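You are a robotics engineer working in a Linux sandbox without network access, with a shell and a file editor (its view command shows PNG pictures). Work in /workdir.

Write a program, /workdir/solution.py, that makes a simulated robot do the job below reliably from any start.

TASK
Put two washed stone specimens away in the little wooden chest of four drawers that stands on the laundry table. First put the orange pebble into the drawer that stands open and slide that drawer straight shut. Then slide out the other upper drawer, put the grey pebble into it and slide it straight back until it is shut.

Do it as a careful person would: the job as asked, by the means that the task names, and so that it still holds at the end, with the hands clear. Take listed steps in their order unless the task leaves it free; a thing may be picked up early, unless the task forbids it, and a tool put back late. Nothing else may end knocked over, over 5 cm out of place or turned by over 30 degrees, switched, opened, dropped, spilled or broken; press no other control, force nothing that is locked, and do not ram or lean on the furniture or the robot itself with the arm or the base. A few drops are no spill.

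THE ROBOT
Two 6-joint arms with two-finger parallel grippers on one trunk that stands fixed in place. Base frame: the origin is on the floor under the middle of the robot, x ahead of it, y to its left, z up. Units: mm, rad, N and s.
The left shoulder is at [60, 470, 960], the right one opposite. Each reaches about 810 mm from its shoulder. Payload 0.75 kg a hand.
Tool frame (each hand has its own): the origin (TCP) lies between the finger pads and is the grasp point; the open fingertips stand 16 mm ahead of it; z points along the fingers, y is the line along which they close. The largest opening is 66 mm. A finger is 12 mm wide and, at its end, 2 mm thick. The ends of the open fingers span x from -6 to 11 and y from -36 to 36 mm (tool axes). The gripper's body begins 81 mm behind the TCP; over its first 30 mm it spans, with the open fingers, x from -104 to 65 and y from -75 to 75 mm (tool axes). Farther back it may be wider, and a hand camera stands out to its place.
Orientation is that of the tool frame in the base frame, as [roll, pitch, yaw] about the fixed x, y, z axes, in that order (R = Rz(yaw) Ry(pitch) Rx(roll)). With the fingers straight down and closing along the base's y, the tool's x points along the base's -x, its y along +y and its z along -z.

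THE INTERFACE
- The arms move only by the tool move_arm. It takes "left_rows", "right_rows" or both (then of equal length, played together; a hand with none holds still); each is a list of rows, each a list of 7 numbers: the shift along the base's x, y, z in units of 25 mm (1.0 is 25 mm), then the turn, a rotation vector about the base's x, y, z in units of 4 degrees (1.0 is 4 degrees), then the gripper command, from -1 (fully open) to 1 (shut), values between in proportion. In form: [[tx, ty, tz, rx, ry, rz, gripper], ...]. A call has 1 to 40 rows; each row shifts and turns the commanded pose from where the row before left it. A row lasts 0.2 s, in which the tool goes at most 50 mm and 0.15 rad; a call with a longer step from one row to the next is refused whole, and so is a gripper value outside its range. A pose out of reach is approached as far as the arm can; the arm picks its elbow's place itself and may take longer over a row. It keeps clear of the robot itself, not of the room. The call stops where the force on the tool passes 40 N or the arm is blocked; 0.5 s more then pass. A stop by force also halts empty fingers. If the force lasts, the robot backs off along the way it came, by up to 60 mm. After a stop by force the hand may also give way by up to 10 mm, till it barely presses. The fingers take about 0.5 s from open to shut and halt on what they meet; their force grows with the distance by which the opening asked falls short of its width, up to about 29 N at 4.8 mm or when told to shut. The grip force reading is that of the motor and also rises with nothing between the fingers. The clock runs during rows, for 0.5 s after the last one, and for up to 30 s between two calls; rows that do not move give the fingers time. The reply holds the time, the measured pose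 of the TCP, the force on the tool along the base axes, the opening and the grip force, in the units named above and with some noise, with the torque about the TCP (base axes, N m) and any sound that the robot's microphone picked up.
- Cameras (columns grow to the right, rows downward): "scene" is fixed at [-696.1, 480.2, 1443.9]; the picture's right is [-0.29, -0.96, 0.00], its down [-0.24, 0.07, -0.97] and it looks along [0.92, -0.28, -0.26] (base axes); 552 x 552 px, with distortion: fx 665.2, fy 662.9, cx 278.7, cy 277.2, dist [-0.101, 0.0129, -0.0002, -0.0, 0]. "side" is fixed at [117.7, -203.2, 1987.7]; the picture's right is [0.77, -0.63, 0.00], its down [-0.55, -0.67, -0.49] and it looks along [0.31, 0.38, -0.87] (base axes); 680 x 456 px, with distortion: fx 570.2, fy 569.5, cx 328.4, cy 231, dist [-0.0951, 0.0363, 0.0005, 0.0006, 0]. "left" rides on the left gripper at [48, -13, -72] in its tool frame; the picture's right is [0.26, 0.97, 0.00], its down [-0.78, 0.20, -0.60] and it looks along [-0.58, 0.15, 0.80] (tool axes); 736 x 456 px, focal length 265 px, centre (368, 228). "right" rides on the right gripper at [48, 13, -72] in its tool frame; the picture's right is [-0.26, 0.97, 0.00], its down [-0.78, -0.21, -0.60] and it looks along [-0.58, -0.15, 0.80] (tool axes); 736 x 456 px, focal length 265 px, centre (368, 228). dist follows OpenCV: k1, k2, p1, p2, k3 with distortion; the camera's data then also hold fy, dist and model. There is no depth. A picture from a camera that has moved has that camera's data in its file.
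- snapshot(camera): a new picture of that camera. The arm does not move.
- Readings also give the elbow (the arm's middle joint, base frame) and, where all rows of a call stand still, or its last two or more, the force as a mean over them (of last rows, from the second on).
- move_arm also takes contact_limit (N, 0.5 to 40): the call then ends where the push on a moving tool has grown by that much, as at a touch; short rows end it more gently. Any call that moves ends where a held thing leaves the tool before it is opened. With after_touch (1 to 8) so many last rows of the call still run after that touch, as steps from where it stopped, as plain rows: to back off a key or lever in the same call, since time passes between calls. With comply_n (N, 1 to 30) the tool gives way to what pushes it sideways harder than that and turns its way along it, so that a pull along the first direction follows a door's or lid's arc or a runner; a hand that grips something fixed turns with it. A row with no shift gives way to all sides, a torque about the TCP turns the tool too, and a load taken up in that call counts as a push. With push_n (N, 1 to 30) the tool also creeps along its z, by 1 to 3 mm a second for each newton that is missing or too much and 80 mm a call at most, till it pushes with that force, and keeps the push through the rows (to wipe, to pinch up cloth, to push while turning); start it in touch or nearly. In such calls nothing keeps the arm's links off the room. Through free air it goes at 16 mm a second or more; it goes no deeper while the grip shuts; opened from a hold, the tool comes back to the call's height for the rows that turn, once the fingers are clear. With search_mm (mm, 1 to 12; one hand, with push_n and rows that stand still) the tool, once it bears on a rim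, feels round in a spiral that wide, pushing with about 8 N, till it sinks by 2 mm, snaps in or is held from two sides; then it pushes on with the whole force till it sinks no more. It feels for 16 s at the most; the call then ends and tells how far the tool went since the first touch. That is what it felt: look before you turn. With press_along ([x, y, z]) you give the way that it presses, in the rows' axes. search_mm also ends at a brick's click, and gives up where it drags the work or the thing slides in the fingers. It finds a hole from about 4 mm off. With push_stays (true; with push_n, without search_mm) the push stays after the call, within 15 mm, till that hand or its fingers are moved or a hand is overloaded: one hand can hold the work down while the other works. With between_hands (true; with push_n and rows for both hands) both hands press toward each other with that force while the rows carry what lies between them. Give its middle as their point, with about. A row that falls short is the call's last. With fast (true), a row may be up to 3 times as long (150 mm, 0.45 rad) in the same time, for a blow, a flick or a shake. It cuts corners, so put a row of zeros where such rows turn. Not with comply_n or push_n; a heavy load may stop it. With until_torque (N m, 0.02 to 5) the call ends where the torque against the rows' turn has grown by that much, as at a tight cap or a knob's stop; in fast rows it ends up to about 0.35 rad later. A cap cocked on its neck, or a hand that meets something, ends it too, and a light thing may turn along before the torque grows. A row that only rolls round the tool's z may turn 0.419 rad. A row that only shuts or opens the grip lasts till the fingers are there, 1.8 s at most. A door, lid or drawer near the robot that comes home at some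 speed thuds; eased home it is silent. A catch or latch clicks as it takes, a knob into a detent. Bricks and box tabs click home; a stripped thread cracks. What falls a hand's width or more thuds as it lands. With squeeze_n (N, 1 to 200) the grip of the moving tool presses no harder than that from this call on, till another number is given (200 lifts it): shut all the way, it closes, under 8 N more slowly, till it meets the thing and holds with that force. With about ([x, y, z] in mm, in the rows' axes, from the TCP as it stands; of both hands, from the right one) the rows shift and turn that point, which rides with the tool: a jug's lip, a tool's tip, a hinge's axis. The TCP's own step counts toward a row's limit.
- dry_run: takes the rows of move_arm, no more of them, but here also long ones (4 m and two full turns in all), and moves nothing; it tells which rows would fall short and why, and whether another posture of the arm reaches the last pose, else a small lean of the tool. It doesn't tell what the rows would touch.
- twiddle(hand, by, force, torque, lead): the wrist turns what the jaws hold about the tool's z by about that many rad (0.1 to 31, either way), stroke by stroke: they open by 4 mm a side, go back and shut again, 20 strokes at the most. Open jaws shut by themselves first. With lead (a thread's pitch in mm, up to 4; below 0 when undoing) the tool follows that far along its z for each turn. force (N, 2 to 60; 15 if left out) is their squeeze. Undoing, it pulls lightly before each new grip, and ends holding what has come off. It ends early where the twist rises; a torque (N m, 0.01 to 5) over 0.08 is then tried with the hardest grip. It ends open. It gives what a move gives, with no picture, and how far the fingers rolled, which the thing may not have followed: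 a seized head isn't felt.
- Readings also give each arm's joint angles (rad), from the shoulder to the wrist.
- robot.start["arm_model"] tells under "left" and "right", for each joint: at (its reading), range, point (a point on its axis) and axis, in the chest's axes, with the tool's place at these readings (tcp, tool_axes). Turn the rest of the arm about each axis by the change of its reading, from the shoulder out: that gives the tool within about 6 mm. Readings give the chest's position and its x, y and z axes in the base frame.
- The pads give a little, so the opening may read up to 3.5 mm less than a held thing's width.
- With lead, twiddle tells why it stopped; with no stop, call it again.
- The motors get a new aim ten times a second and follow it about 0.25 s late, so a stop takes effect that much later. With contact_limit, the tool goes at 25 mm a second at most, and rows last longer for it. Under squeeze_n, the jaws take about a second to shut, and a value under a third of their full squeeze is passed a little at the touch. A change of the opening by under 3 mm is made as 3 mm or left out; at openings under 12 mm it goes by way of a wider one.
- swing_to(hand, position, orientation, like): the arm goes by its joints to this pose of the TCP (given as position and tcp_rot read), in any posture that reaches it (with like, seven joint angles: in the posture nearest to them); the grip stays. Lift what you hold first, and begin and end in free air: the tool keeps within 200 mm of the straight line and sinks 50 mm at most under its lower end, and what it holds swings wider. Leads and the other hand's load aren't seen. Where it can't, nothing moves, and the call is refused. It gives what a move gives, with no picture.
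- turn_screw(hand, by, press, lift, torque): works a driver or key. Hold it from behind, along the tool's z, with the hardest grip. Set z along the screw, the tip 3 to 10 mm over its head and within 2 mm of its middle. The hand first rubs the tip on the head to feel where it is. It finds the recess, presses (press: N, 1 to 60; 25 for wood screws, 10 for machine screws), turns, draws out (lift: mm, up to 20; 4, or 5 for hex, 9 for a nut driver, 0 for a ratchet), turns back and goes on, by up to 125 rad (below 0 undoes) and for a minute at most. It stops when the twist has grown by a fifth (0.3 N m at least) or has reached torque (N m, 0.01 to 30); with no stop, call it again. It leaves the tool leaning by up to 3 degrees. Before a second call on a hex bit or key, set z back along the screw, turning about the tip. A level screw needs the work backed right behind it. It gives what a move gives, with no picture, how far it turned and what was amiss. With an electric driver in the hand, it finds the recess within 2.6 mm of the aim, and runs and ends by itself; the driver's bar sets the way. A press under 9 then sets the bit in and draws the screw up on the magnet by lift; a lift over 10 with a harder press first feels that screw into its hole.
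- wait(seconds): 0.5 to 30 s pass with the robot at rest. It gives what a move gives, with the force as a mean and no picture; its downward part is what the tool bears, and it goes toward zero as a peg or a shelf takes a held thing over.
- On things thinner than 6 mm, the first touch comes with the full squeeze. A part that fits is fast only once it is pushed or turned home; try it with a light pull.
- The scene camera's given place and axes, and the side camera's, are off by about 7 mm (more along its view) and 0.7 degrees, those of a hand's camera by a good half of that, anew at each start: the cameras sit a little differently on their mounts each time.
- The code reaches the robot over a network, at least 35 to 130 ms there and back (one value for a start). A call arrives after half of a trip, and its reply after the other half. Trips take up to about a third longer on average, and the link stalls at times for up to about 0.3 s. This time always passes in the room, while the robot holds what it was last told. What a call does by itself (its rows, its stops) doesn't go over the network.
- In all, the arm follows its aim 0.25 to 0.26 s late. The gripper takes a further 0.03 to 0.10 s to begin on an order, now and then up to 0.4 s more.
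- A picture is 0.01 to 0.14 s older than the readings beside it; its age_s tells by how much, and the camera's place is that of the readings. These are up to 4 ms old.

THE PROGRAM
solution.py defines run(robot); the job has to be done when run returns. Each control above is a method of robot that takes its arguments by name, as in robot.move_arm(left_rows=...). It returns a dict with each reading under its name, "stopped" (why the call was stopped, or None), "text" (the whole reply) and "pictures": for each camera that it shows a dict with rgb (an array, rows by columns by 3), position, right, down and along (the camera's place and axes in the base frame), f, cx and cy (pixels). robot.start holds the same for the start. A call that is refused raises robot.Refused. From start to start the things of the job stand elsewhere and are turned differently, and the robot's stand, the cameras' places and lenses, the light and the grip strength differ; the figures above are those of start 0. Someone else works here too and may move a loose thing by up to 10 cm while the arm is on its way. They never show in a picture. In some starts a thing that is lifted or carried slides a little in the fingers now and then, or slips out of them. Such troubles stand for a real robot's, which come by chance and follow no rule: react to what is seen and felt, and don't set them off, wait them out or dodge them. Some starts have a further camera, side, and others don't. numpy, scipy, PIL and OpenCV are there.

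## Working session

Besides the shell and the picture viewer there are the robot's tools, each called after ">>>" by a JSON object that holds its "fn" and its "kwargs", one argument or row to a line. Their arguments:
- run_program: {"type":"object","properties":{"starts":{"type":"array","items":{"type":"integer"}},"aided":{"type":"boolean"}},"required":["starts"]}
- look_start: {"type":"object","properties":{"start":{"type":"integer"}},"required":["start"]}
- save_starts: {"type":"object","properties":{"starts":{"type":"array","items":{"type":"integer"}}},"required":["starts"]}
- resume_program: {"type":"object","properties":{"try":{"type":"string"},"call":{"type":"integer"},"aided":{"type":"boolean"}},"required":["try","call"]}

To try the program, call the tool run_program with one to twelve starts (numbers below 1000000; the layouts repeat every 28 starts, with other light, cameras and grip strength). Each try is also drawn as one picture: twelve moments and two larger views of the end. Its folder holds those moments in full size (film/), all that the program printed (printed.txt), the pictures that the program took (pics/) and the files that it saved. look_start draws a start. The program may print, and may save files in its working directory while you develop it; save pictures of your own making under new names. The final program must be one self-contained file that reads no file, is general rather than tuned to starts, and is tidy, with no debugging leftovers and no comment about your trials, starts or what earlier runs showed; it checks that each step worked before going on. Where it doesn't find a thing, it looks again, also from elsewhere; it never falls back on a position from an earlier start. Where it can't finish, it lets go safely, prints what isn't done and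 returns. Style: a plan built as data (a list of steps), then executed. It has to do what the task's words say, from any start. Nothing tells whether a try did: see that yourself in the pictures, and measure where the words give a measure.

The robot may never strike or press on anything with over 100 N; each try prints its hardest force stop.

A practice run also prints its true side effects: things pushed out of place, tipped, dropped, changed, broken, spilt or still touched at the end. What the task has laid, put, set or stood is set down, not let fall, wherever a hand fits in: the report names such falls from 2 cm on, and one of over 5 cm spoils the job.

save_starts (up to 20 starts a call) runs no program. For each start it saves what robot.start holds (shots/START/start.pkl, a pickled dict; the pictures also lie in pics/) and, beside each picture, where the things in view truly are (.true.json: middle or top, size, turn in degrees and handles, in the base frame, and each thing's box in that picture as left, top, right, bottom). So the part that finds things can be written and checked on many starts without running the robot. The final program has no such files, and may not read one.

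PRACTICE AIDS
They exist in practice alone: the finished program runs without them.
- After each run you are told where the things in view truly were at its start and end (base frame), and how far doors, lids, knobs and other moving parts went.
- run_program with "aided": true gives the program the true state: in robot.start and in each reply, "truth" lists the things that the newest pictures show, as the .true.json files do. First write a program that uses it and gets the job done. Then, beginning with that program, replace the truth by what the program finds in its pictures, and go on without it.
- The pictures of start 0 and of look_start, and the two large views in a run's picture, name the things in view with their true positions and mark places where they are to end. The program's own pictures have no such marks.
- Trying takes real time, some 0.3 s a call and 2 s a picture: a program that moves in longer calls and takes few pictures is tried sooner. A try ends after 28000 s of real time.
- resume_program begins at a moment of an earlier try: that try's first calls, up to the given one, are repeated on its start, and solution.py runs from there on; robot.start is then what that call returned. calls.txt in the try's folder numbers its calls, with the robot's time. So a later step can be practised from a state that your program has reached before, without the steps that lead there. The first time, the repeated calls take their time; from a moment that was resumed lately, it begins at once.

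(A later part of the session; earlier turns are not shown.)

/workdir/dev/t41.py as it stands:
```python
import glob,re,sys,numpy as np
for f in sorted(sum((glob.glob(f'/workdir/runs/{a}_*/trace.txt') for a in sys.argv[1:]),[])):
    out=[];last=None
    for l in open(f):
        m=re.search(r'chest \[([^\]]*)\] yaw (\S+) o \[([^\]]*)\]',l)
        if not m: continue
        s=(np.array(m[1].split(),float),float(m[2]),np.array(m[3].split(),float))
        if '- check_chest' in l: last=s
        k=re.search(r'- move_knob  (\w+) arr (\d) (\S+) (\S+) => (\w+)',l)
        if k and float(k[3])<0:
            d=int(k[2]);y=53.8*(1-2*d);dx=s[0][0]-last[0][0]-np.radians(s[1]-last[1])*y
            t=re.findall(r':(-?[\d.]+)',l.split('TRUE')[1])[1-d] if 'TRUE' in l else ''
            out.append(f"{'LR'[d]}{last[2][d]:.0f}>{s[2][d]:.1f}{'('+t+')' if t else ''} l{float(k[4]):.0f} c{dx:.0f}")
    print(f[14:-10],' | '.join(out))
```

>>> {"fn": "run_program", "kwargs": {
  "starts": [1161,1477,1779,2096,2382,2700,3001,3324,3630,3929,4234,4536]
}}

```text
start 1161: the program ran to its end; ended at 403 s after 199 calls; force stops 0; side effects: none; picture: runs/020_start1161/film.png
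truly, at the start (base frame, mm): agate pebble middle [361.0, -184.0, 910.0], turned 145.0 degrees; upper right drawer of the little chest top [603.0, 166.0, 980.0], turned -90.0 degrees; little chest upper right drawer middle [602.0, 166.0, 1001.0], slid to 55.0 (shut 0.0, open 55.0); little chest upper left drawer middle [657.0, 273.0, 1001.0], slid to 0.0 (shut 0.0, open 55.0); granite pebble middle [541.0, 250.0, 915.0], turned -113.0 degrees; spray bottle trigger middle [400.0, -303.0, 1125.0], turned to -0.0 degrees (shut 0.0, open 20.0); spray bottle middle [400.0, -340.0, 1035.0], turned -90.0 degrees; fuse box cover middle [380.0, 734.0, 1357.0], turned to -0.0 degrees (shut 0.0, open 100.0); fuse box main breaker middle [264.0, 750.0, 1381.0], turned to 28.0 degrees (shut -28.0, open 28.0); fuse box sockets breaker middle [308.0, 755.0, 1379.0], turned to 28.0 degrees (shut -28.0, open 28.0); fuse box oven breaker middle [470.0, 755.0, 1379.0], turned to 28.0 degrees (shut -28.0, open 28.0); mussel shell middle [539.0, -185.0, 910.0], turned -90.0 degrees
truly, at the end (base frame, mm): agate pebble middle [659.0, 157.0, 990.0], turned -165.0 degrees; upper right drawer of the little chest top [661.0, 164.0, 980.0], turned -90.0 degrees; little chest upper right drawer middle [661.0, 164.0, 1001.0], slid to 0.0 (shut 0.0, open 55.0); little chest upper left drawer middle [660.0, 271.0, 1001.0], slid to 0.0 (shut 0.0, open 55.0); granite pebble middle [652.0, 269.0, 994.0], turned -153.0 degrees; spray bottle trigger middle [400.0, -303.0, 1125.0], turned to -0.0 degrees (shut 0.0, open 20.0); spray bottle middle [400.0, -340.0, 1035.0], turned -90.0 degrees; fuse box cover middle [380.0, 734.0, 1357.0], turned to -0.0 degrees (shut 0.0, open 100.0); fuse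 box main breaker middle [264.0, 750.0, 1381.0], turned to 28.0 degrees (shut -28.0, open 28.0); fuse box sockets breaker middle [308.0, 755.0, 1379.0], turned to 28.0 degrees (shut -28.0, open 28.0); fuse box oven breaker middle [470.0, 755.0, 1379.0], turned to 28.0 degrees (shut -28.0, open 28.0); mussel shell middle [539.0, -185.0, 910.0], turned -90.0 degrees
truly, parts that move: little chest upper right drawer slides from 0 (shut) to 55 (open) mm: 55 at the start, -0 to 55 on the way, 0 at the end; little chest upper left drawer slides from 0 (shut) to 55 (open) mm: 0 at the start, 0 to 55 on the way, 0 at the end; spray bottle trigger turns from 0 (shut) to 20 (open) degrees: -0 at the start, -0 to -0 on the way, -0 at the end; fuse box cover turns from 0 (shut) to 100 (open) degrees: -0 at the start, -0 to -0 on the way, -0 at the end; fuse box main breaker turns from -28 (shut) to 28 (open) degrees: 28 at the start, 28 to 28 on the way, 28 at the end; fuse box sockets breaker turns from -28 (shut) to 28 (open) degrees: 28 at the start, 28 to 28 on the way, 28 at the end; fuse box oven breaker turns from -28 (shut) to 28 (open) degrees: 28 at the start, 28 to 28 on the way, 28 at the end; little chest lower left drawer slides from 0 (shut) to 55 (open) mm: 0 at the start, 0 to 0 on the way, 0 at the end
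  STOP call 22 stopped in row 3 (left hand): the held thing left the tool; the commanded pose is now the measured one
put the orange pebble into the open drawer: the orange pebble slipped out
  STOP call 37 stopped in row 9 (left hand): the held thing left the tool; the commanded pose is now the measured one
put the orange pebble into the open drawer: the orange pebble slipped out
  STOP call 141 stopped in row 9 (left hand): the held thing left the tool; the commanded pose is now the measured one
put the grey pebble into it: the grey pebble slipped out
Done: both pebbles are in their drawers, and the drawers are shut.
real 1584 s

start 1477: the program ran to its end; ended at 434 s after 203 calls; force stops 0; side effects: none; picture: runs/020_start1477/film.png
truly, at the start (base frame, mm): agate pebble middle [365.0, 9.0, 910.0], turned -150.0 degrees; upper right drawer of the little chest top [603.0, -34.0, 980.0], turned -90.0 degrees; little chest upper right drawer middle [602.0, -34.0, 1001.0], slid to 55.0 (shut 0.0, open 55.0); little chest upper left drawer middle [657.0, 73.0, 1001.0], slid to 0.0 (shut 0.0, open 55.0); granite pebble middle [450.0, 123.0, 915.0], turned -141.0 degrees; upper left drawer of the little chest top [658.0, 73.0, 980.0], turned -90.0 degrees; spray bottle trigger middle [400.0, -503.0, 1125.0], turned to -0.0 degrees (shut 0.0, open 20.0); spray bottle middle [400.0, -540.0, 1035.0], turned -90.0 degrees; fuse box cover middle [380.0, 534.0, 1357.0], turned to -0.0 degrees (shut 0.0, open 100.0); fuse box sockets breaker middle [308.0, 555.0, 1379.0], turned to 28.0 degrees (shut -28.0, open 28.0); fuse box lights breaker middle [290.0, 555.0, 1379.0], turned to 28.0 degrees (shut -28.0, open 28.0); fuse box main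 breaker middle [264.0, 550.0, 1381.0], turned to 28.0 degrees (shut -28.0, open 28.0); fuse box oven breaker middle [470.0, 555.0, 1379.0], turned to 28.0 degrees (shut -28.0, open 28.0); iron heat dial middle [700.0, -415.0, 979.0], turned to 0.0 degrees (shut 0.0, open 270.0)
truly, at the end (base frame, mm): agate pebble middle [673.0, -30.0, 990.0], turned -147.0 degrees; upper right drawer of the little chest top [667.0, -39.0, 980.0], turned -87.0 degrees; little chest upper right drawer middle [666.0, -39.0, 1001.0], slid to 0.0 (shut 0.0, open 55.0); little chest upper left drawer middle [661.0, 68.0, 1001.0], slid to -0.0 (shut 0.0, open 55.0); granite pebble middle [662.0, 42.0, 997.0], turned -79.0 degrees; upper left drawer of the little chest top [662.0, 68.0, 980.0], turned -87.0 degrees; spray bottle trigger middle [400.0, -503.0, 1125.0], turned to -0.0 degrees (shut 0.0, open 20.0); fuse box main breaker middle [264.0, 550.0, 1381.0], turned to 28.0 degrees (shut -28.0, open 28.0); fuse box lights breaker middle [290.0, 555.0, 1379.0], turned to 28.0 degrees (shut -28.0, open 28.0); fuse box cover middle [380.0, 534.0, 1357.0], turned to -0.0 degrees (shut 0.0, open 100.0); fuse box sockets breaker middle [308.0, 555.0, 1379.0], turned to 28.0 degrees (shut -28.0, open 28.0); fuse box oven breaker middle [470.0, 555.0, 1379.0], turned to 28.0 degrees (shut -28.0, open 28.0); spray bottle middle [400.0, -540.0, 1035.0], turned -90.0 degrees
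truly, parts that move: little chest upper right drawer slides from 0 (shut) to 55 (open) mm: 55 at the start, 0 to 55 on the way, 0 at the end; little chest upper left drawer slides from 0 (shut) to 55 (open) mm: 0 at the start, 0 to 54.7 on the way, -0 at the end; spray bottle trigger turns from 0 (shut) to 20 (open) degrees: -0 at the start, -0 to -0 on the way, -0 at the end; fuse box cover turns from 0 (shut) to 100 (open) degrees: -0 at the start, -0 to -0 on the way, -0 at the end; fuse box sockets breaker turns from -28 (shut) to 28 (open) degrees: 28 at the start, 28 to 28 on the way, 28 at the end; fuse box lights breaker turns from -28 (shut) to 28 (open) degrees: 28 at the start, 28 to 28 on the way, 28 at the end; fuse box main breaker turns from -28 (shut) to 28 (open) degrees: 28 at the start, 28 to 28 on the way, 28 at the end; fuse box oven breaker turns from -28 (shut) to 28 (open) degrees: 28 at the start, 28 to 28 on the way, 28 at the end
Done: both pebbles are in their drawers, and the drawers are shut.
real 1753 s

start 1779: the program ran to its end; ended at 459 s after 221 calls; force stops 0; side effects: none; picture: runs/020_start1779/film.png
truly, at the start (base frame, mm): agate pebble middle [475.0, -195.0, 910.0], turned -14.0 degrees; upper right drawer of the little chest top [553.0, 16.0, 980.0], turned -90.0 degrees; little chest upper right drawer middle [552.0, 16.0, 1001.0], slid to 55.0 (shut 0.0, open 55.0); little chest upper left drawer middle [607.0, 123.0, 1001.0], slid to 0.0 (shut 0.0, open 55.0); granite pebble middle [336.0, -23.0, 915.0], turned -22.0 degrees; spray bottle trigger middle [350.0, -453.0, 1125.0], turned to -0.0 degrees (shut 0.0, open 20.0); spray bottle middle [350.0, -490.0, 1035.0], turned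 -90.0 degrees; fuse box cover middle [330.0, 584.0, 1357.0], turned to -0.0 degrees (shut 0.0, open 100.0); mussel shell middle [489.0, -319.0, 910.0], turned -90.0 degrees; iron heat dial middle [650.0, -365.0, 979.0], turned to 0.0 degrees (shut 0.0, open 270.0); iron middle [650.0, -350.0, 976.0], turned -90.0 degrees
truly, at the end (base frame, mm): agate pebble middle [625.0, 33.0, 990.0], turned 35.0 degrees; little chest upper right drawer middle [613.0, 13.0, 1001.0], slid to 0.0 (shut 0.0, open 55.0); little chest upper left drawer middle [611.0, 120.0, 1001.0], slid to 0.2 (shut 0.0, open 55.0); granite pebble middle [622.0, 111.0, 994.0], turned 12.0 degrees; upper left drawer of the little chest top [612.0, 120.0, 980.0], turned -89.0 degrees; spray bottle trigger middle [350.0, -453.0, 1125.0], turned to -0.0 degrees (shut 0.0, open 20.0); fuse box cover middle [330.0, 584.0, 1357.0], turned to -0.0 degrees (shut 0.0, open 100.0); spray bottle middle [350.0, -490.0, 1035.0], turned -90.0 degrees; mussel shell middle [489.0, -319.0, 910.0], turned -90.0 degrees
truly, parts that move: little chest upper right drawer slides from 0 (shut) to 55 (open) mm: 55 at the start, -0 to 55 on the way, 0 at the end; little chest upper left drawer slides from 0 (shut) to 55 (open) mm: 0 at the start, 0 to 55 on the way, 0.2 at the end; spray bottle trigger turns from 0 (shut) to 20 (open) degrees: -0 at the start, -0 to -0 on the way, -0 at the end; fuse box cover turns from 0 (shut) to 100 (open) degrees: -0 at the start, -0 to -0 on the way, -0 at the end; iron heat dial turns from 0 (shut) to 270 (open) degrees: 0 at the start, 0 to 0 on the way, 0 at the end; little chest lower left drawer slides from 0 (shut) to 55 (open) mm: 0 at the start, 0 to 0 on the way, 0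 at the end; little chest lower right drawer slides from 0 (shut) to 55 (open) mm: 0 at the start, 0 to 0 on the way, 0 at the end; buttons drawer slides from 0 (shut) to 122 (open) mm: 0 at the start, 0 to 0 on the way, 0 at the end
put the orange pebble into the open drawer: the orange pebble is not seen in the drawer
The orange pebble was let go in the drawer; it shows neither there nor on the table.
put the grey pebble into it: the left hand does not get to where it is sent
Done: both pebbles are in their drawers, and the drawers are shut.
real 1899 s

start 2096: the program ran to its end; ended at 371 s after 174 calls; force stops 0; side effects: none; picture: runs/020_start2096/film.png
truly, at the start (base frame, mm): agate pebble middle [506.0, 114.0, 910.0], turned -26.0 degrees; upper right drawer of the little chest top [553.0, 116.0, 980.0], turned -90.0 degrees; little chest upper right drawer middle [552.0, 116.0, 1001.0], slid to 55.0 (shut 0.0, open 55.0); little chest upper left drawer middle [607.0, 223.0, 1001.0], slid to 0.0 (shut 0.0, open 55.0); granite pebble middle [316.0, 309.0, 915.0], turned -91.0 degrees; spray bottle trigger middle [350.0, -353.0, 1125.0], turned to -0.0 degrees (shut 0.0, open 20.0); spray bottle middle [350.0, -390.0, 1035.0], turned -90.0 degrees; little chest middle [613.0, 170.0, 975.0], turned -90.0 degrees; iron heat dial middle [650.0, -265.0, 979.0], turned to 0.0 degrees (shut 0.0, open 270.0); little chest lower left drawer middle [607.0, 223.0, 933.0], slid to 0.0 (shut 0.0, open 55.0)
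truly, at the end (base frame, mm): agate pebble middle [609.0, 114.0, 990.0], turned -7.0 degrees; upper right drawer of the little chest top [614.0, 114.0, 980.0], turned -90.0 degrees; little chest upper right drawer middle [613.0, 114.0, 1001.0], slid to 0.0 (shut 0.0, open 55.0); little chest upper left drawer middle [613.0, 221.0, 1001.0], slid to -0.0 (shut 0.0, open 55.0); granite pebble middle [610.0, 219.0, 994.0], turned -12.0 degrees; spray bottle trigger middle [350.0, -353.0, 1125.0], turned to -0.0 degrees (shut 0.0, open 20.0); spray bottle middle [350.0, -390.0, 1035.0], turned -90.0 degrees; fuse box cover middle [330.0, 684.0, 1357.0], turned to -0.0 degrees (shut 0.0, open 100.0)
truly, parts that move: little chest upper right drawer slides from 0 (shut) to 55 (open) mm: 55 at the start, -0 to 55 on the way, 0 at the end; little chest upper left drawer slides from 0 (shut) to 55 (open) mm: 0 at the start, 0 to 54.2 on the way, -0 at the end; spray bottle trigger turns from 0 (shut) to 20 (open) degrees: -0 at the start, -0 to -0 on the way, -0 at the end; iron heat dial turns from 0 (shut) to 270 (open) degrees: 0 at the start, 0 to 0 on the way, 0 at the end; little chest lower left drawer slides from 0 (shut) to 55 (open) mm: 0 at the start, 0 to 0 on the way, 0 at the end; little chest lower right drawer slides from 0 (shut) to 55 (open) mm: 0 at the start, 0 to 0 on the way, 0 at the end; laundry table left drawer slides from 0 (shut) to 270 (open) mm: 0 at the start, 0 to 0 on the way, 0 at the end; laundry table right drawer slides from 0 (shut) to 270 (open) mm: 0 at the start, 0 to 0 on the way, 0 at the end
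Done: both pebbles are in their drawers, and the drawers are shut.
real 1577 s

start 2382: the program ran to its end; ended at 368 s after 169 calls; force stops 0; side effects: none; picture: runs/020_start2382/film.png
truly, at the start (base frame, mm): agate pebble middle [428.0, 90.0, 910.0], turned 108.0 degrees; upper right drawer of the little chest top [553.0, 66.0, 980.0], turned -90.0 degrees; little chest upper right drawer middle [552.0, 66.0, 1001.0], slid to 55.0 (shut 0.0, open 55.0); little chest upper left drawer middle [607.0, 173.0, 1001.0], slid to 0.0 (shut 0.0, open 55.0); granite pebble middle [282.0, 307.0, 915.0], turned 39.0 degrees; upper left drawer of the little chest top [608.0, 173.0, 980.0], turned -90.0 degrees; spray bottle trigger middle [350.0, -403.0, 1125.0], turned to -0.0 degrees (shut 0.0, open 20.0); spray bottle middle [350.0, -440.0, 1035.0], turned -90.0 degrees; iron heat dial middle [650.0, -315.0, 979.0], turned to 0.0 degrees (shut 0.0, open 270.0); fuse box cover middle [330.0, 634.0, 1357.0], turned to -0.0 degrees (shut 0.0, open 100.0); mussel shell middle [421.0, -128.0, 910.0], turned -90.0 degrees; iron middle [650.0, -300.0, 976.0], turned -90.0 degrees; little chest middle [613.0, 120.0, 975.0], turned -90.0 degrees
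truly, at the end (base frame, mm): agate pebble middle [618.0, 47.0, 990.0], turned -123.0 degrees; upper right drawer of the little chest top [611.0, 61.0, 980.0], turned -90.0 degrees; little chest upper right drawer middle [610.0, 61.0, 1001.0], slid to 0.0 (shut 0.0, open 55.0); little chest upper left drawer middle [610.0, 168.0, 1001.0], slid to 0.5 (shut 0.0, open 55.0); granite pebble middle [620.0, 163.0, 994.0], turned -11.0 degrees; upper left drawer of the little chest top [610.0, 168.0, 980.0], turned -90.0 degrees; spray bottle trigger middle [350.0, -403.0, 1125.0], turned to -0.0 degrees (shut 0.0, open 20.0); spray bottle middle [350.0, -440.0, 1035.0], turned -90.0 degrees; fuse box cover middle [330.0, 634.0, 1357.0], turned to -0.0 degrees (shut 0.0, open 100.0)
truly, parts that move: little chest upper right drawer slides from 0 (shut) to 55 (open) mm: 55 at the start, -0 to 55 on the way, 0 at the end; little chest upper left drawer slides from 0 (shut) to 55 (open) mm: 0 at the start, 0 to 55 on the way, 0.5 at the end; spray bottle trigger turns from 0 (shut) to 20 (open) degrees: -0 at the start, -0 to -0 on the way, -0 at the end; iron heat dial turns from 0 (shut) to 270 (open) degrees: 0 at the start, 0 to 0 on the way, 0 at the end; fuse box cover turns from 0 (shut) to 100 (open) degrees: -0 at the start, -0 to -0 on the way, -0 at the end; little chest lower left drawer slides from 0 (shut) to 55 (open) mm: 0 at the start, 0 to 0 on the way, 0 at the end; little chest lower right drawer slides from 0 (shut) to 55 (open) mm: 0 at the start, 0 to 0 on the way, 0 at the end; laundry table left drawer slides from 0 (shut) to 270 (open) mm: 0 at the start, 0 to 0 on the way, 0 at the end
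Done: both pebbles are in their drawers, and the drawers are shut.
real 1504 s

start 2700: the program ran to its end; ended at 366 s after 175 calls; force stops 0; side effects: none; picture: runs/020_start2700/film.png
truly, at the start (base frame, mm): agate pebble middle [448.0, 46.0, 910.0], turned -64.0 degrees; upper right drawer of the little chest top [553.0, 66.0, 980.0], turned -90.0 degrees; little chest upper right drawer middle [552.0, 66.0, 1001.0], slid to 55.0 (shut 0.0, open 55.0); little chest upper left drawer middle [607.0, 173.0, 1001.0], slid to 0.0 (shut 0.0, open 55.0); granite pebble middle [421.0, 336.0, 915.0], turned -52.0 degrees; upper left drawer of the little chest top [608.0, 173.0, 980.0], turned -90.0 degrees; spray bottle trigger middle [350.0, -403.0, 1125.0], turned to -0.0 degrees (shut 0.0, open 20.0); spray bottle middle [350.0, -440.0, 1035.0], turned -90.0 degrees; fuse box cover middle [330.0, 634.0, 1357.0], turned to -0.0 degrees (shut 0.0, open 100.0); fuse box main breaker middle [214.0, 650.0, 1381.0], turned to 28.0 degrees (shut -28.0, open 28.0); fuse box oven breaker middle [420.0, 655.0, 1379.0], turned to 28.0 degrees (shut -28.0, open 28.0); iron heat dial middle [650.0, -315.0, 979.0], turned to 0.0 degrees (shut 0.0, open 270.0); little chest lower left drawer middle [607.0, 173.0, 933.0], slid to 0.0 (shut 0.0, open 55.0); little chest middle [613.0, 120.0, 975.0], turned -90.0 degrees; iron middle [650.0, -300.0, 976.0], turned -90.0 degrees
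truly, at the end (base frame, mm): agate pebble middle [628.0, 51.0, 990.0], turned -11.0 degrees; upper right drawer of the little chest top [613.0, 64.0, 980.0], turned -89.0 degrees; little chest upper right drawer middle [612.0, 64.0, 1001.0], slid to 0.1 (shut 0.0, open 55.0); little chest upper left drawer middle [611.0, 171.0, 1001.0], slid to 0.0 (shut 0.0, open 55.0); granite pebble middle [615.0, 171.0, 994.0], turned -29.0 degrees; spray bottle trigger middle [350.0, -403.0, 1125.0], turned to -0.0 degrees (shut 0.0, open 20.0); spray bottle middle [350.0, -440.0, 1035.0], turned -90.0 degrees; fuse box cover middle [330.0, 634.0, 1357.0], turned to -0.0 degrees (shut 0.0, open 100.0); fuse box main breaker middle [214.0, 650.0, 1381.0], turned to 28.0 degrees (shut -28.0, open 28.0); fuse box oven breaker middle [420.0, 655.0, 1379.0], turned to 28.0 degrees (shut -28.0, open 28.0)
truly, parts that move: little chest upper right drawer slides from 0 (shut) to 55 (open) mm: 55 at the start, -0 to 55 on the way, 0.1 at the end; little chest upper left drawer slides from 0 (shut) to 55 (open) mm: 0 at the start, 0 to 55 on the way, 0 at the end; spray bottle trigger turns from 0 (shut) to 20 (open) degrees: -0 at the start, -0 to -0 on the way, -0 at the end; fuse box cover turns from 0 (shut) to 100 (open) degrees: -0 at the start, -0 to -0 on the way, -0 at the end; fuse box main breaker turns from -28 (shut) to 28 (open) degrees: 28 at the start, 28 to 28 on the way, 28 at the end; fuse box oven breaker turns from -28 (shut) to 28 (open) degrees: 28 at the start, 28 to 28 on the way, 28 at the end; iron heat dial turns from 0 (shut) to 270 (open) degrees: 0 at the start, 0 to 0 on the way, 0 at the end; little chest lower left drawer slides from 0 (shut) to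 55 (open) mm: 0 at the start, 0 to 0 on the way, 0 at the end
Done: both pebbles are in their drawers, and the drawers are shut.
real 1515 s

start 3001: the program ran to its end; ended at 399 s after 197 calls; force stops 0; side effects: none; picture: runs/020_start3001/film.png
truly, at the start (base frame, mm): agate pebble middle [271.0, -139.0, 910.0], turned -154.0 degrees; upper right drawer of the little chest top [553.0, 16.0, 980.0], turned -90.0 degrees; little chest upper right drawer middle [552.0, 16.0, 1001.0], slid to 55.0 (shut 0.0, open 55.0); little chest upper left drawer middle [607.0, 123.0, 1001.0], slid to 0.0 (shut 0.0, open 55.0); granite pebble middle [325.0, 302.0, 915.0], turned 108.0 degrees; upper left drawer of the little chest top [608.0, 123.0, 980.0], turned -90.0 degrees; spray bottle trigger middle [350.0, -453.0, 1125.0], turned to -0.0 degrees (shut 0.0, open 20.0); spray bottle middle [350.0, -490.0, 1035.0], turned -90.0 degrees; fuse box cover middle [330.0, 584.0, 1357.0], turned to -0.0 degrees (shut 0.0, open 100.0); mussel shell middle [391.0, -178.0, 910.0], turned -90.0 degrees; iron heat dial middle [650.0, -365.0, 979.0], turned to 0.0 degrees (shut 0.0, open 270.0); laundry table left drawer middle [416.0, 282.0, 798.0], slid to 0.0 (shut 0.0, open 270.0); iron middle [650.0, -350.0, 976.0], turned -90.0 degrees
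truly, at the end (base frame, mm): agate pebble middle [620.0, -1.0, 990.0], turned -70.0 degrees; upper right drawer of the little chest top [612.0, 12.0, 980.0], turned -89.0 degrees; little chest upper right drawer middle [611.0, 12.0, 1001.0], slid to 0.1 (shut 0.0, open 55.0); little chest upper left drawer middle [610.0, 119.0, 1001.0], slid to 0.1 (shut 0.0, open 55.0); granite pebble middle [624.0, 115.0, 994.0], turned 156.0 degrees; upper left drawer of the little chest top [611.0, 119.0, 980.0], turned -89.0 degrees; spray bottle trigger middle [350.0, -453.0, 1125.0], turned to -0.0 degrees (shut 0.0, open 20.0); fuse box cover middle [330.0, 584.0, 1357.0], turned to -0.0 degrees (shut 0.0, open 100.0); spray bottle middle [350.0, -490.0, 1035.0], turned -90.0 degrees; mussel shell middle [391.0, -178.0, 910.0], turned -90.0 degrees
truly, parts that move: little chest upper right drawer slides from 0 (shut) to 55 (open) mm: 55 at the start, -0 to 55 on the way, 0.1 at the end; little chest upper left drawer slides from 0 (shut) to 55 (open) mm: 0 at the start, 0 to 54.9 on the way, 0.1 at the end; spray bottle trigger turns from 0 (shut) to 20 (open) degrees: -0 at the start, -0 to -0 on the way, -0 at the end; fuse box cover turns from 0 (shut) to 100 (open) degrees: -0 at the start, -0 to -0 on the way, -0 at the end; iron heat dial turns from 0 (shut) to 270 (open) degrees: 0 at the start, 0 to 0 on the way, 0 at the end; laundry table left drawer slides from 0 (shut) to 270 (open) mm: 0 at the start, 0 to 0 on the way, 0 at the end; little chest lower left drawer slides from 0 (shut) to 55 (open) mm: 0 at the start, 0 to 0 on the way, 0 at the end; little chest lower right drawer slides from 0 (shut) to 55 (open) mm: 0 at the start, 0 to 0 on the way,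 0 at the end
Done: both pebbles are in their drawers, and the drawers are shut.
real 1607 s

start 3324: the program ran to its end; ended at 363 s after 169 calls; force stops 0; side effects: none; picture: runs/020_start3324/film.png
truly, at the start (base frame, mm): agate pebble middle [327.0, -164.0, 910.0], turned 65.0 degrees; upper right drawer of the little chest top [553.0, 16.0, 980.0], turned -90.0 degrees; little chest upper right drawer middle [552.0, 16.0, 1001.0], slid to 55.0 (shut 0.0, open 55.0); little chest upper left drawer middle [607.0, 123.0, 1001.0], slid to 0.0 (shut 0.0, open 55.0); granite pebble middle [488.0, 226.0, 915.0], turned -163.0 degrees; spray bottle trigger middle [350.0, -453.0, 1125.0], turned to -0.0 degrees (shut 0.0, open 20.0); spray bottle middle [350.0, -490.0, 1035.0], turned -90.0 degrees; fuse box cover middle [330.0, 584.0, 1357.0], turned to -0.0 degrees (shut 0.0, open 100.0); fuse box sockets breaker middle [258.0, 605.0, 1379.0], turned to 28.0 degrees (shut -28.0, open 28.0); fuse box lights breaker middle [240.0, 605.0, 1379.0], turned to 28.0 degrees (shut -28.0, open 28.0); fuse box main breaker middle [214.0, 600.0, 1381.0], turned to 28.0 degrees (shut -28.0, open 28.0); fuse box oven breaker middle [420.0, 605.0, 1379.0], turned to 28.0 degrees (shut -28.0, open 28.0); iron heat dial middle [650.0, -365.0, 979.0], turned to 0.0 degrees (shut 0.0, open 270.0); mussel shell middle [441.0, -178.0, 910.0], turned -90.0 degrees; laundry table left drawer middle [416.0, 282.0, 798.0], slid to 0.0 (shut 0.0, open 270.0); iron middle [650.0, -350.0, 976.0], turned -90.0 degrees
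truly, at the end (base frame, mm): agate pebble middle [625.0, -1.0, 990.0], turned 145.0 degrees; little chest upper right drawer middle [613.0, 11.0, 1001.0], slid to 0.0 (shut 0.0, open 55.0); little chest upper left drawer middle [610.0, 118.0, 1001.0], slid to 0.0 (shut 0.0, open 55.0); granite pebble middle [622.0, 111.0, 994.0], turned 107.0 degrees; upper left drawer of the little chest top [610.0, 118.0, 980.0], turned -88.0 degrees; spray bottle trigger middle [350.0, -453.0, 1125.0], turned to -0.0 degrees (shut 0.0, open 20.0); fuse box cover middle [330.0, 584.0, 1357.0], turned to -0.0 degrees (shut 0.0, open 100.0); fuse box sockets breaker middle [258.0, 605.0, 1379.0], turned to 28.0 degrees (shut -28.0, open 28.0); fuse box lights breaker middle [240.0, 605.0, 1379.0], turned to 28.0 degrees (shut -28.0, open 28.0); fuse box main breaker middle [214.0, 600.0, 1381.0], turned to 28.0 degrees (shut -28.0, open 28.0); spray bottle middle [350.0, -490.0, 1035.0], turned -90.0 degrees; fuse box oven breaker middle [420.0, 605.0, 1379.0], turned to 28.0 degrees (shut -28.0, open 28.0); mussel shell middle [441.0, -178.0, 910.0], turned -90.0 degrees
truly, parts that move: little chest upper right drawer slides from 0 (shut) to 55 (open) mm: 55 at the start, -0 to 55 on the way, 0 at the end; little chest upper left drawer slides from 0 (shut) to 55 (open) mm: 0 at the start, 0 to 54.6 on the way, 0 at the end; spray bottle trigger turns from 0 (shut) to 20 (open) degrees: -0 at the start, -0 to -0 on the way, -0 at the end; fuse box cover turns from 0 (shut) to 100 (open) degrees: -0 at the start, -0 to -0 on the way, -0 at the end; fuse box sockets breaker turns from -28 (shut) to 28 (open) degrees: 28 at the start, 28 to 28 on the way, 28 at the end; fuse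 box lights breaker turns from -28 (shut) to 28 (open) degrees: 28 at the start, 28 to 28 on the way, 28 at the end; fuse box main breaker turns from -28 (shut) to 28 (open) degrees: 28 at the start, 28 to 28 on the way, 28 at the end; fuse box oven breaker turns from -28 (shut) to 28 (open) degrees: 28 at the start, 28 to 28 on the way, 28 at the end
Done: both pebbles are in their drawers, and the drawers are shut.
real 1513 s

start 3630: the program ran to its end; ended at 335 s after 165 calls; force stops 0; side effects: none; picture: runs/020_start3630/film.png
truly, at the start (base frame, mm): agate pebble middle [457.0, -50.0, 910.0], turned -54.0 degrees; upper right drawer of the little chest top [553.0, 116.0, 980.0], turned -90.0 degrees; little chest upper right drawer middle [552.0, 116.0, 1001.0], slid to 55.0 (shut 0.0, open 55.0); little chest upper left drawer middle [607.0, 223.0, 1001.0], slid to 0.0 (shut 0.0, open 55.0); granite pebble middle [484.0, 213.0, 915.0], turned 30.0 degrees; upper left drawer of the little chest top [608.0, 223.0, 980.0], turned -90.0 degrees; spray bottle trigger middle [350.0, -353.0, 1125.0], turned to -0.0 degrees (shut 0.0, open 20.0); spray bottle middle [350.0, -390.0, 1035.0], turned -90.0 degrees; mussel shell middle [489.0, -262.0, 910.0], turned -90.0 degrees; little chest middle [613.0, 170.0, 975.0], turned -90.0 degrees; iron heat dial middle [650.0, -265.0, 979.0], turned to 0.0 degrees (shut 0.0, open 270.0); little chest lower left drawer middle [607.0, 223.0, 933.0], slid to 0.0 (shut 0.0, open 55.0)
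truly, at the end (base frame, mm): agate pebble middle [608.0, 106.0, 990.0], turned -10.0 degrees; upper right drawer of the little chest top [607.0, 115.0, 980.0], turned -90.0 degrees; little chest upper right drawer middle [607.0, 115.0, 1001.0], slid to 0.0 (shut 0.0, open 55.0); little chest upper left drawer middle [608.0, 222.0, 1001.0], slid to 0.0 (shut 0.0, open 55.0); granite pebble middle [609.0, 215.0, 997.0], turned 49.0 degrees; upper left drawer of the little chest top [608.0, 222.0, 980.0], turned -90.0 degrees; spray bottle trigger middle [350.0, -353.0, 1125.0], turned to -0.0 degrees (shut 0.0, open 20.0); spray bottle middle [350.0, -390.0, 1035.0], turned -90.0 degrees; mussel shell middle [489.0, -262.0, 910.0], turned -90.0 degrees; iron heat dial middle [650.0, -265.0, 979.0], turned to 0.0 degrees (shut 0.0, open 270.0)
truly, parts that move: little chest upper right drawer slides from 0 (shut) to 55 (open) mm: 55 at the start, -0 to 55 on the way, 0 at the end; little chest upper left drawer slides from 0 (shut) to 55 (open) mm: 0 at the start, 0 to 53.7 on the way, 0 at the end; spray bottle trigger turns from 0 (shut) to 20 (open) degrees: -0 at the start, -0 to -0 on the way, -0 at the end; iron heat dial turns from 0 (shut) to 270 (open) degrees: 0 at the start, 0 to 0 on the way, 0 at the end; little chest lower left drawer slides from 0 (shut) to 55 (open) mm: 0 at the start, 0 to 0 on the way, 0 at the end; little chest lower right drawer slides from 0 (shut) to 55 (open) mm: 0 at the start, 0 to 0 on the way, 0 at the end; laundry table left drawer slides from 0 (shut) to 270 (open) mm: 0 at the start, 0 to 0 on the way, 0 at the end; laundry table right drawer slides from 0 (shut) to 270 (open) mm: 0 at the start, 0 to 0 on the way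, 0 at the end
Done: both pebbles are in their drawers, and the drawers are shut.
real 1288 s

start 3929: the program ran to its end; ended at 331 s after 158 calls; force stops 0; side effects: none; picture: runs/020_start3929/film.png
truly, at the start (base frame, mm): agate pebble middle [395.0, 56.0, 910.0], turned 160.0 degrees; upper right drawer of the little chest top [603.0, 66.0, 980.0], turned -90.0 degrees; little chest upper right drawer middle [602.0, 66.0, 1001.0], slid to 55.0 (shut 0.0, open 55.0); little chest upper left drawer middle [657.0, 173.0, 1001.0], slid to 0.0 (shut 0.0, open 55.0); granite pebble middle [436.0, 220.0, 915.0], turned 58.0 degrees; upper left drawer of the little chest top [658.0, 173.0, 980.0], turned -90.0 degrees; spray bottle trigger middle [400.0, -403.0, 1125.0], turned to -0.0 degrees (shut 0.0, open 20.0); spray bottle middle [400.0, -440.0, 1035.0], turned -90.0 degrees; fuse box cover middle [380.0, 634.0, 1357.0], turned to -0.0 degrees (shut 0.0, open 100.0); fuse box lights breaker middle [290.0, 655.0, 1379.0], turned to 28.0 degrees (shut -28.0, open 28.0); fuse box main breaker middle [264.0, 650.0, 1381.0], turned to 28.0 degrees (shut -28.0, open 28.0)
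truly, at the end (base frame, mm): agate pebble middle [674.0, 53.0, 990.0], turned -164.0 degrees; upper right drawer of the little chest top [661.0, 64.0, 980.0], turned -89.0 degrees; little chest upper right drawer middle [660.0, 64.0, 1001.0], slid to 0.0 (shut 0.0, open 55.0); little chest upper left drawer middle [659.0, 171.0, 1001.0], slid to -0.0 (shut 0.0, open 55.0); granite pebble middle [675.0, 167.0, 994.0], turned 143.0 degrees; spray bottle trigger middle [400.0, -403.0, 1125.0], turned to -0.0 degrees (shut 0.0, open 20.0); spray bottle middle [400.0, -440.0, 1035.0], turned -90.0 degrees; fuse box cover middle [380.0, 634.0, 1357.0], turned to -0.0 degrees (shut 0.0, open 100.0); fuse box main breaker middle [264.0, 650.0, 1381.0], turned to 28.0 degrees (shut -28.0, open 28.0); fuse box lights breaker middle [290.0, 655.0, 1379.0], turned to 28.0 degrees (shut -28.0, open 28.0)
truly, parts that move: little chest upper right drawer slides from 0 (shut) to 55 (open) mm: 55 at the start, -0 to 55 on the way, 0 at the end; little chest upper left drawer slides from 0 (shut) to 55 (open) mm: 0 at the start, 0 to 54.1 on the way, -0 at the end; spray bottle trigger turns from 0 (shut) to 20 (open) degrees: -0 at the start, -0 to -0 on the way, -0 at the end; fuse box cover turns from 0 (shut) to 100 (open) degrees: -0 at the start, -0 to -0 on the way, -0 at the end; fuse box lights breaker turns from -28 (shut) to 28 (open) degrees: 28 at the start, 28 to 28 on the way, 28 at the end; fuse box main breaker turns from -28 (shut) to 28 (open) degrees: 28 at the start, 28 to 28 on the way, 28 at the end; little chest lower left drawer slides from 0 (shut) to 55 (open) mm: 0 at the start, 0 to 0 on the way, 0 at the end; little chest lower right drawer slides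 from 0 (shut) to 55 (open) mm: 0 at the start, 0 to 0 on the way, 0 at the end
Done: both pebbles are in their drawers, and the drawers are shut.
real 1306 s

start 4234: the program ran to its end; ended at 421 s after 200 calls; force stops 0; side effects: none; picture: runs/020_start4234/film.png
truly, at the start (base frame, mm): agate pebble middle [276.0, 73.0, 910.0], turned -32.0 degrees; upper right drawer of the little chest top [553.0, 116.0, 980.0], turned -90.0 degrees; little chest upper right drawer middle [552.0, 116.0, 1001.0], slid to 55.0 (shut 0.0, open 55.0); little chest upper left drawer middle [607.0, 223.0, 1001.0], slid to 0.0 (shut 0.0, open 55.0); granite pebble middle [439.0, 293.0, 915.0], turned 85.0 degrees; upper left drawer of the little chest top [608.0, 223.0, 980.0], turned -90.0 degrees; spray bottle trigger middle [350.0, -353.0, 1125.0], turned to -0.0 degrees (shut 0.0, open 20.0); spray bottle middle [350.0, -390.0, 1035.0], turned -90.0 degrees; little chest middle [613.0, 170.0, 975.0], turned -90.0 degrees; little chest lower left drawer middle [607.0, 223.0, 933.0], slid to 0.0 (shut 0.0, open 55.0); iron heat dial middle [650.0, -265.0, 979.0], turned to 0.0 degrees (shut 0.0, open 270.0)
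truly, at the end (base frame, mm): agate pebble middle [618.0, 107.0, 990.0], turned -12.0 degrees; upper right drawer of the little chest top [610.0, 114.0, 980.0], turned -89.0 degrees; little chest upper right drawer middle [609.0, 114.0, 1001.0], slid to 0.6 (shut 0.0, open 55.0); little chest upper left drawer middle [608.0, 221.0, 1001.0], slid to 0.0 (shut 0.0, open 55.0); granite pebble middle [606.0, 218.0, 994.0], turned 159.0 degrees; upper left drawer of the little chest top [609.0, 221.0, 980.0], turned -89.0 degrees; spray bottle trigger middle [350.0, -353.0, 1125.0], turned to -0.0 degrees (shut 0.0, open 20.0); spray bottle middle [350.0, -390.0, 1035.0], turned -90.0 degrees
truly, parts that move: little chest upper right drawer slides from 0 (shut) to 55 (open) mm: 55 at the start, -0 to 55 on the way, 0.6 at the end; little chest upper left drawer slides from 0 (shut) to 55 (open) mm: 0 at the start, 0 to 54.4 on the way, 0 at the end; spray bottle trigger turns from 0 (shut) to 20 (open) degrees: -0 at the start, -0 to -0 on the way, -0 at the end; little chest lower left drawer slides from 0 (shut) to 55 (open) mm: 0 at the start, 0 to 0 on the way, 0 at the end; iron heat dial turns from 0 (shut) to 270 (open) degrees: 0 at the start, 0 to 0 on the way, 0 at the end; little chest lower right drawer slides from 0 (shut) to 55 (open) mm: 0 at the start, 0 to 0 on the way, 0 at the end; laundry table left drawer slides from 0 (shut) to 270 (open) mm: 0 at the start, 0 to 0 on the way, 0 at the end; laundry table right drawer slides from 0 (shut) to 270 (open) mm: 0 at the start, 0 to 0 on the way, 0 at the end
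  STOP call 19 stopped in row 6 (left hand): the held thing left the tool; the commanded pose is now the measured one
put the orange pebble into the open drawer: the orange pebble slipped out
Done: both pebbles are in their drawers, and the drawers are shut.
real 1764 s

start 4536: the program ran to its end; ended at 388 s after 189 calls; force stops 0; side effects: none; picture: runs/020_start4536/film.png
truly, at the start (base frame, mm): agate pebble middle [370.0, 155.0, 910.0], turned 155.0 degrees; upper right drawer of the little chest top [553.0, 66.0, 980.0], turned -90.0 degrees; little chest upper right drawer middle [552.0, 66.0, 1001.0], slid to 55.0 (shut 0.0, open 55.0); little chest upper left drawer middle [607.0, 173.0, 1001.0], slid to 0.0 (shut 0.0, open 55.0); granite pebble middle [395.0, 313.0, 915.0], turned -36.0 degrees; upper left drawer of the little chest top [608.0, 173.0, 980.0], turned -90.0 degrees; spray bottle trigger middle [350.0, -403.0, 1125.0], turned to -0.0 degrees (shut 0.0, open 20.0); spray bottle middle [350.0, -440.0, 1035.0], turned -90.0 degrees; fuse box cover middle [330.0, 634.0, 1357.0], turned to -0.0 degrees (shut 0.0, open 100.0); fuse box oven breaker middle [420.0, 655.0, 1379.0], turned to 28.0 degrees (shut -28.0, open 28.0); laundry table left drawer middle [416.0, 332.0, 798.0], slid to 0.0 (shut 0.0, open 270.0); iron heat dial middle [650.0, -315.0, 979.0], turned to 0.0 degrees (shut 0.0, open 270.0); iron middle [650.0, -300.0, 976.0], turned -90.0 degrees
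truly, at the end (base frame, mm): agate pebble middle [619.0, 47.0, 990.0], turned -159.0 degrees; upper right drawer of the little chest top [609.0, 62.0, 980.0], turned -91.0 degrees; little chest upper right drawer middle [609.0, 62.0, 1001.0], slid to 0.1 (shut 0.0, open 55.0); little chest upper left drawer middle [610.0, 169.0, 1001.0], slid to 0.0 (shut 0.0, open 55.0); granite pebble middle [621.0, 169.0, 994.0], turned -15.0 degrees; upper left drawer of the little chest top [611.0, 169.0, 980.0], turned -91.0 degrees; spray bottle trigger middle [350.0, -403.0, 1125.0], turned to -0.0 degrees (shut 0.0, open 20.0); spray bottle middle [350.0, -440.0, 1035.0], turned -90.0 degrees; fuse box cover middle [330.0, 634.0, 1357.0], turned to -0.0 degrees (shut 0.0, open 100.0); fuse box oven breaker middle [420.0, 655.0, 1379.0], turned to 28.0 degrees (shut -28.0, open 28.0)
truly, parts that move: little chest upper right drawer slides from 0 (shut) to 55 (open) mm: 55 at the start, -0 to 55 on the way, 0.1 at the end; little chest upper left drawer slides from 0 (shut) to 55 (open) mm: 0 at the start, 0 to 55 on the way, 0 at the end; spray bottle trigger turns from 0 (shut) to 20 (open) degrees: -0 at the start, -0 to -0 on the way, -0 at the end; fuse box cover turns from 0 (shut) to 100 (open) degrees: -0 at the start, -0 to -0 on the way, -0 at the end; fuse box oven breaker turns from -28 (shut) to 28 (open) degrees: 28 at the start, 28 to 28 on the way, 28 at the end; laundry table left drawer slides from 0 (shut) to 270 (open) mm: 0 at the start, 0 to 0 on the way, 0 at the end; iron heat dial turns from 0 (shut) to 270 (open) degrees: 0 at the start, 0 to 0 on the way, 0 at the end; little chest lower left drawer slides from 0 (shut) to 55 (open) mm: 0 at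 the start, 0 to 0 on the way, 0 at the end
Done: both pebbles are in their drawers, and the drawers are shut.
real 1603 s
```

```bash
cd /workdir/dev && python3 t41.py 020 | cut -c1-220; cat t36.py; python3 t36.py 020 2>&1 | cut -c1-250 | tail -30
```

```text
020_start1161 R55>39.1 l20 c-1 | R39>-0.3 l20 c3 | L54>40.0 l20 c0 | L40>-0.5 l20 c4
020_start1477 R55>41.9 l20 c1 | R42>0.4 l20 c4 | R0>0.2 l30 c2 | L54>38.3 l20 c-0 | L38>-0.2 l20 c1
020_start1779 R55>42.9 l20 c1 | R43>-0.2 l20 c3 | L54>40.1 l20 c0 | L40>-0.4 l20 c2
020_start2096 R55>40.5 l20 c1 | R40>-0.3 l20 c4 | L53>37.1 l20 c-0 | L37>-0.5 l20 c4
020_start2382 R55>40.1 l20 c-0 | R40>-0.3 l20 c2 | L55>39.2 l20 c-0 | L39>-0.1 l20 c3
020_start2700 R55>39.7 l20 c1 | R40>-0.4 l20 c3 | L54>38.0 l20 c1 | L38>-0.8 l20 c3
020_start3001 R55>39.3 l20 c-2 | R39>-0.4 l20 c1 | L54>38.2 l20 c-0 | L38>1.0 l20 c2 | L1>-0.5 l30 c1
020_start3324 R55>41.7 l20 c1 | R42>-0.4 l20 c3 | L54>38.3 l20 c1 | L38>-0.5 l20 c2
020_start3630 R55>38.8 l20 c-0 | R39>-0.4 l20 c2 | L53>37.2 l20 c-1 | L37>-0.5 l20 c4
020_start3929 R55>39.7 l20 c0 | R40>-0.5 l20 c2 | L54>37.6 l20 c0 | L38>-0.7 l20 c2
020_start4234 R55>37.3 l20 c-1 | R37>0.7 l20 c1 | R1>0.3 l30 c2 | L54>36.2 l20 c-0 | L36>-0.6 l20 c1
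020_start4536 R55>39.0 l20 c-1 | R39>-0.2 l20 c2 | L54>37.6 l20 c-1 | L38>-0.8 l20 c2
import pickle,glob,re,collections,sys
for f in sorted(sum((glob.glob(f'/workdir/runs/{a}_*/log.pkl') for a in sys.argv[1:]),[])):
    st,L=pickle.load(open(f,'rb'));T=open(f[:-7]+'trace.txt').read().split('\n');out=[]
    for i,(n,k,r) in enumerate(L):
        if isinstance(r,dict) and 'heard' in r['text']:
            nxt=next((l for l in T if re.match(r'\[\s*(\d+)',l) and int(re.match(r'\[\s*(\d+)',l)[1])>=i+1 and re.search('move_knob|lower_into|pick|set_down',l)),'')
            t={x['name'][19:24]:x.get('now') for x in r.get('truth',[]) if x['name'].startswith('little chest upper')}
            out.append(f"{i+1}:{re.search('heard: (.*)',r['text'])[1]}:"+' '.join(nxt[13:].split()[1:6]))
    print(f[14:-8],out)
020_start1161 []
020_start1477 []
020_start1779 ['215:thud:move_knob left arr 0 -44.59']
020_start2096 []
020_start2382 []
020_start2700 ['61:thud:move_knob left arr 1 -44.20']
020_start3001 []
020_start3324 ['163:thud:move_knob left arr 0 -42.80']
020_start3630 []
020_start3929 []
020_start4234 []
020_start4536 []
```

```bash
cd /workdir/runs/020_start1779 && grep -n -E "roundness|is_filled|does not get|follow .* free|descent|pick|lower_into" trace.txt | cut -c1-230; ls pics | tr '\n' ' '
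```

```text
13:[ 11    21s]  > pick  orange pebble stone[ 472.2 -191.8  910.4][20.  31.1 38.6]s0.90 (left right)
16:[ 14    36s]   - follow right free lag [-1.1 -2.8  0.5  0.1 -0.1  0. ] w 66.1 F [-10.7, -13.4, -7.9] q2 0.85
23:[ 27    57s]  < pick  orange pebble stone[ 472.2 -191.8  910.4][20.  31.1 38.6]s0.90 (left right) => None chest [569.3  70.3 899.7] yaw -0.4 o [-0.2 54.9]
24:[ 27    57s]  > lower_into  right 1
27:[ 29    61s]   - descent right fall 40
28:[ 30    63s]   - follow right free lag [-2.2 -0.1  1.1  0.2 -0.3  0.1] w 30.8 F [-13.6, -18.3, -5.3] q2 0.68
31:[ 31    63s]   - descent right fall 40
34:[ 37    75s]  < lower_into  right 1 => None chest [568.6  69.4 899.9] yaw -0.4 o [-0.3 55. ]
36:[ 40    85s]   - roundness view  1 => 0.79 
38:[ 42    89s]   - roundness view  1 => 0.74 
40:[ 44    94s]   - roundness view  1 => 0.68 
41:[ 44    94s]  - is_filled  right 1 => False chest [568.6  70.5 899.7] yaw -0.4 o [-0.3 54.9] dragged 0
56:[ 69   142s]   - roundness view  1 => 0.70 
58:[ 71   145s]   - roundness view  1 => 0.68 
60:[ 73   150s]   - roundness view  1 => 0.50 
61:[ 73   150s]  - is_filled  left 1 => False chest [568.3  69.9 899.5] yaw -0.2 o [-0.4 54.7] dragged 0
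137:[155   326s]  > pick  grey pebble stone[331.4 -19.6 913.8][28.  32.  36.1]s0.89 (left)
144:[163   339s]  < pick  grey pebble stone[331.4 -19.6 913.8][28.  32.  36.1]s0.89 (left) => None chest [568.9  65.8 899.8] yaw 1.0 o [51.7 -0.2]
145:[163   339s]  > lower_into  left 0
148:[165   342s]   - descent left fall 21
151:[167   345s]   - descent left fall 21
152:[171   350s]   - follow left free lag [ 1.  -2.2 11.4 -1.  -0.9  0. ] w 32.8 F [-16.6, 13.2, -9.6] q2 0.75
153:[171   350s]  ! lower_into  left 0 Trouble('the left hand does not get to where it is sent')
154:[171   350s] ! stow  grey pebble other Trouble('the left hand does not get to where it is sent')
156:[171   350s]  - descent left fall 21
157:[171   350s]  > lower_into  left 0
160:[174   353s]   - descent left fall 21
163:[176   356s]   - descent left fall 21
164:[177   358s]   - follow left free lag [-0.2 -2.   1.9  0.1  0.2 -0.1] w 32.8 F [23.9, -21.2, 9.8] q2 0.74
167:[183   371s]  < lower_into  left 0 => None chest [568.1  65.7 899.7] yaw 1.0 o [54.5 -0.4]
169:[186   381s]   - roundness view  0 => 1.00 
170:[186   381s]  - is_filled  left 0 => True chest [568.7  66.5 899.6] yaw 0.7 o [54.5 -0.4] dragged 4
000_left.json 000_left.png 000_right.json 000_right.png 000_scene.json 000_scene.png 000_side.json 000_side.png 001_scene.json 001_scene.png 002_side.json 002_side.png 006_left.json 006_left.png 008_left.json 008_left.png 011_left.json 011_left.png 014_left.json 014_left.png 020_right.json 020_right.png 022_right.json 022_right.png 025_right.json 025_right.png 027_right.json 027_right.png 030_right.json 030_right.png 038_right.json 038_right.png 040_right.json 040_right.png 052_right.json 052_right.png 055_right.json 055_right.png 057_right.json 057_right.png 065_left.json 065_left.png 066_scene.json 066_scene.png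 067_side.json 067_side.png 069_left.json 069_left.png 071_left.json 071_left.png 074_left.json 074_left.png 076_left.json 076_left.png 079_left.json 079_left.png 081_left.json 081_left.png 084_left.json 084_left.png 086_left.json 086_left.png 089_left.json 089_left.png 091_left.json 091_left.png 094_left.json 094_left.png 096_left.json 096_left.png 112_left.json 112_left.png 114_left.json 114_left.png 135_left.json 135_left.png 138_left.json 138_left.png 142_right.json 142_right.png 148_left.json 148_left.png 163_left.json 163_left.png 166_left.json 166_left.png 184_left.json 184_left.png 189_left.json 189_left.png 191_left.json 191_left.png 193_left.json 193_left.png 200_left.json 200_left.png 202_left.json 202_left.png 210_left.json 210_left.png 212_left.json 212_left.png 223_left.json 223_left.png 226_left.json 226_left.png 239_left.json 239_left.png 241_left.json 241_left.png 260_left.json 260_left.png 
```

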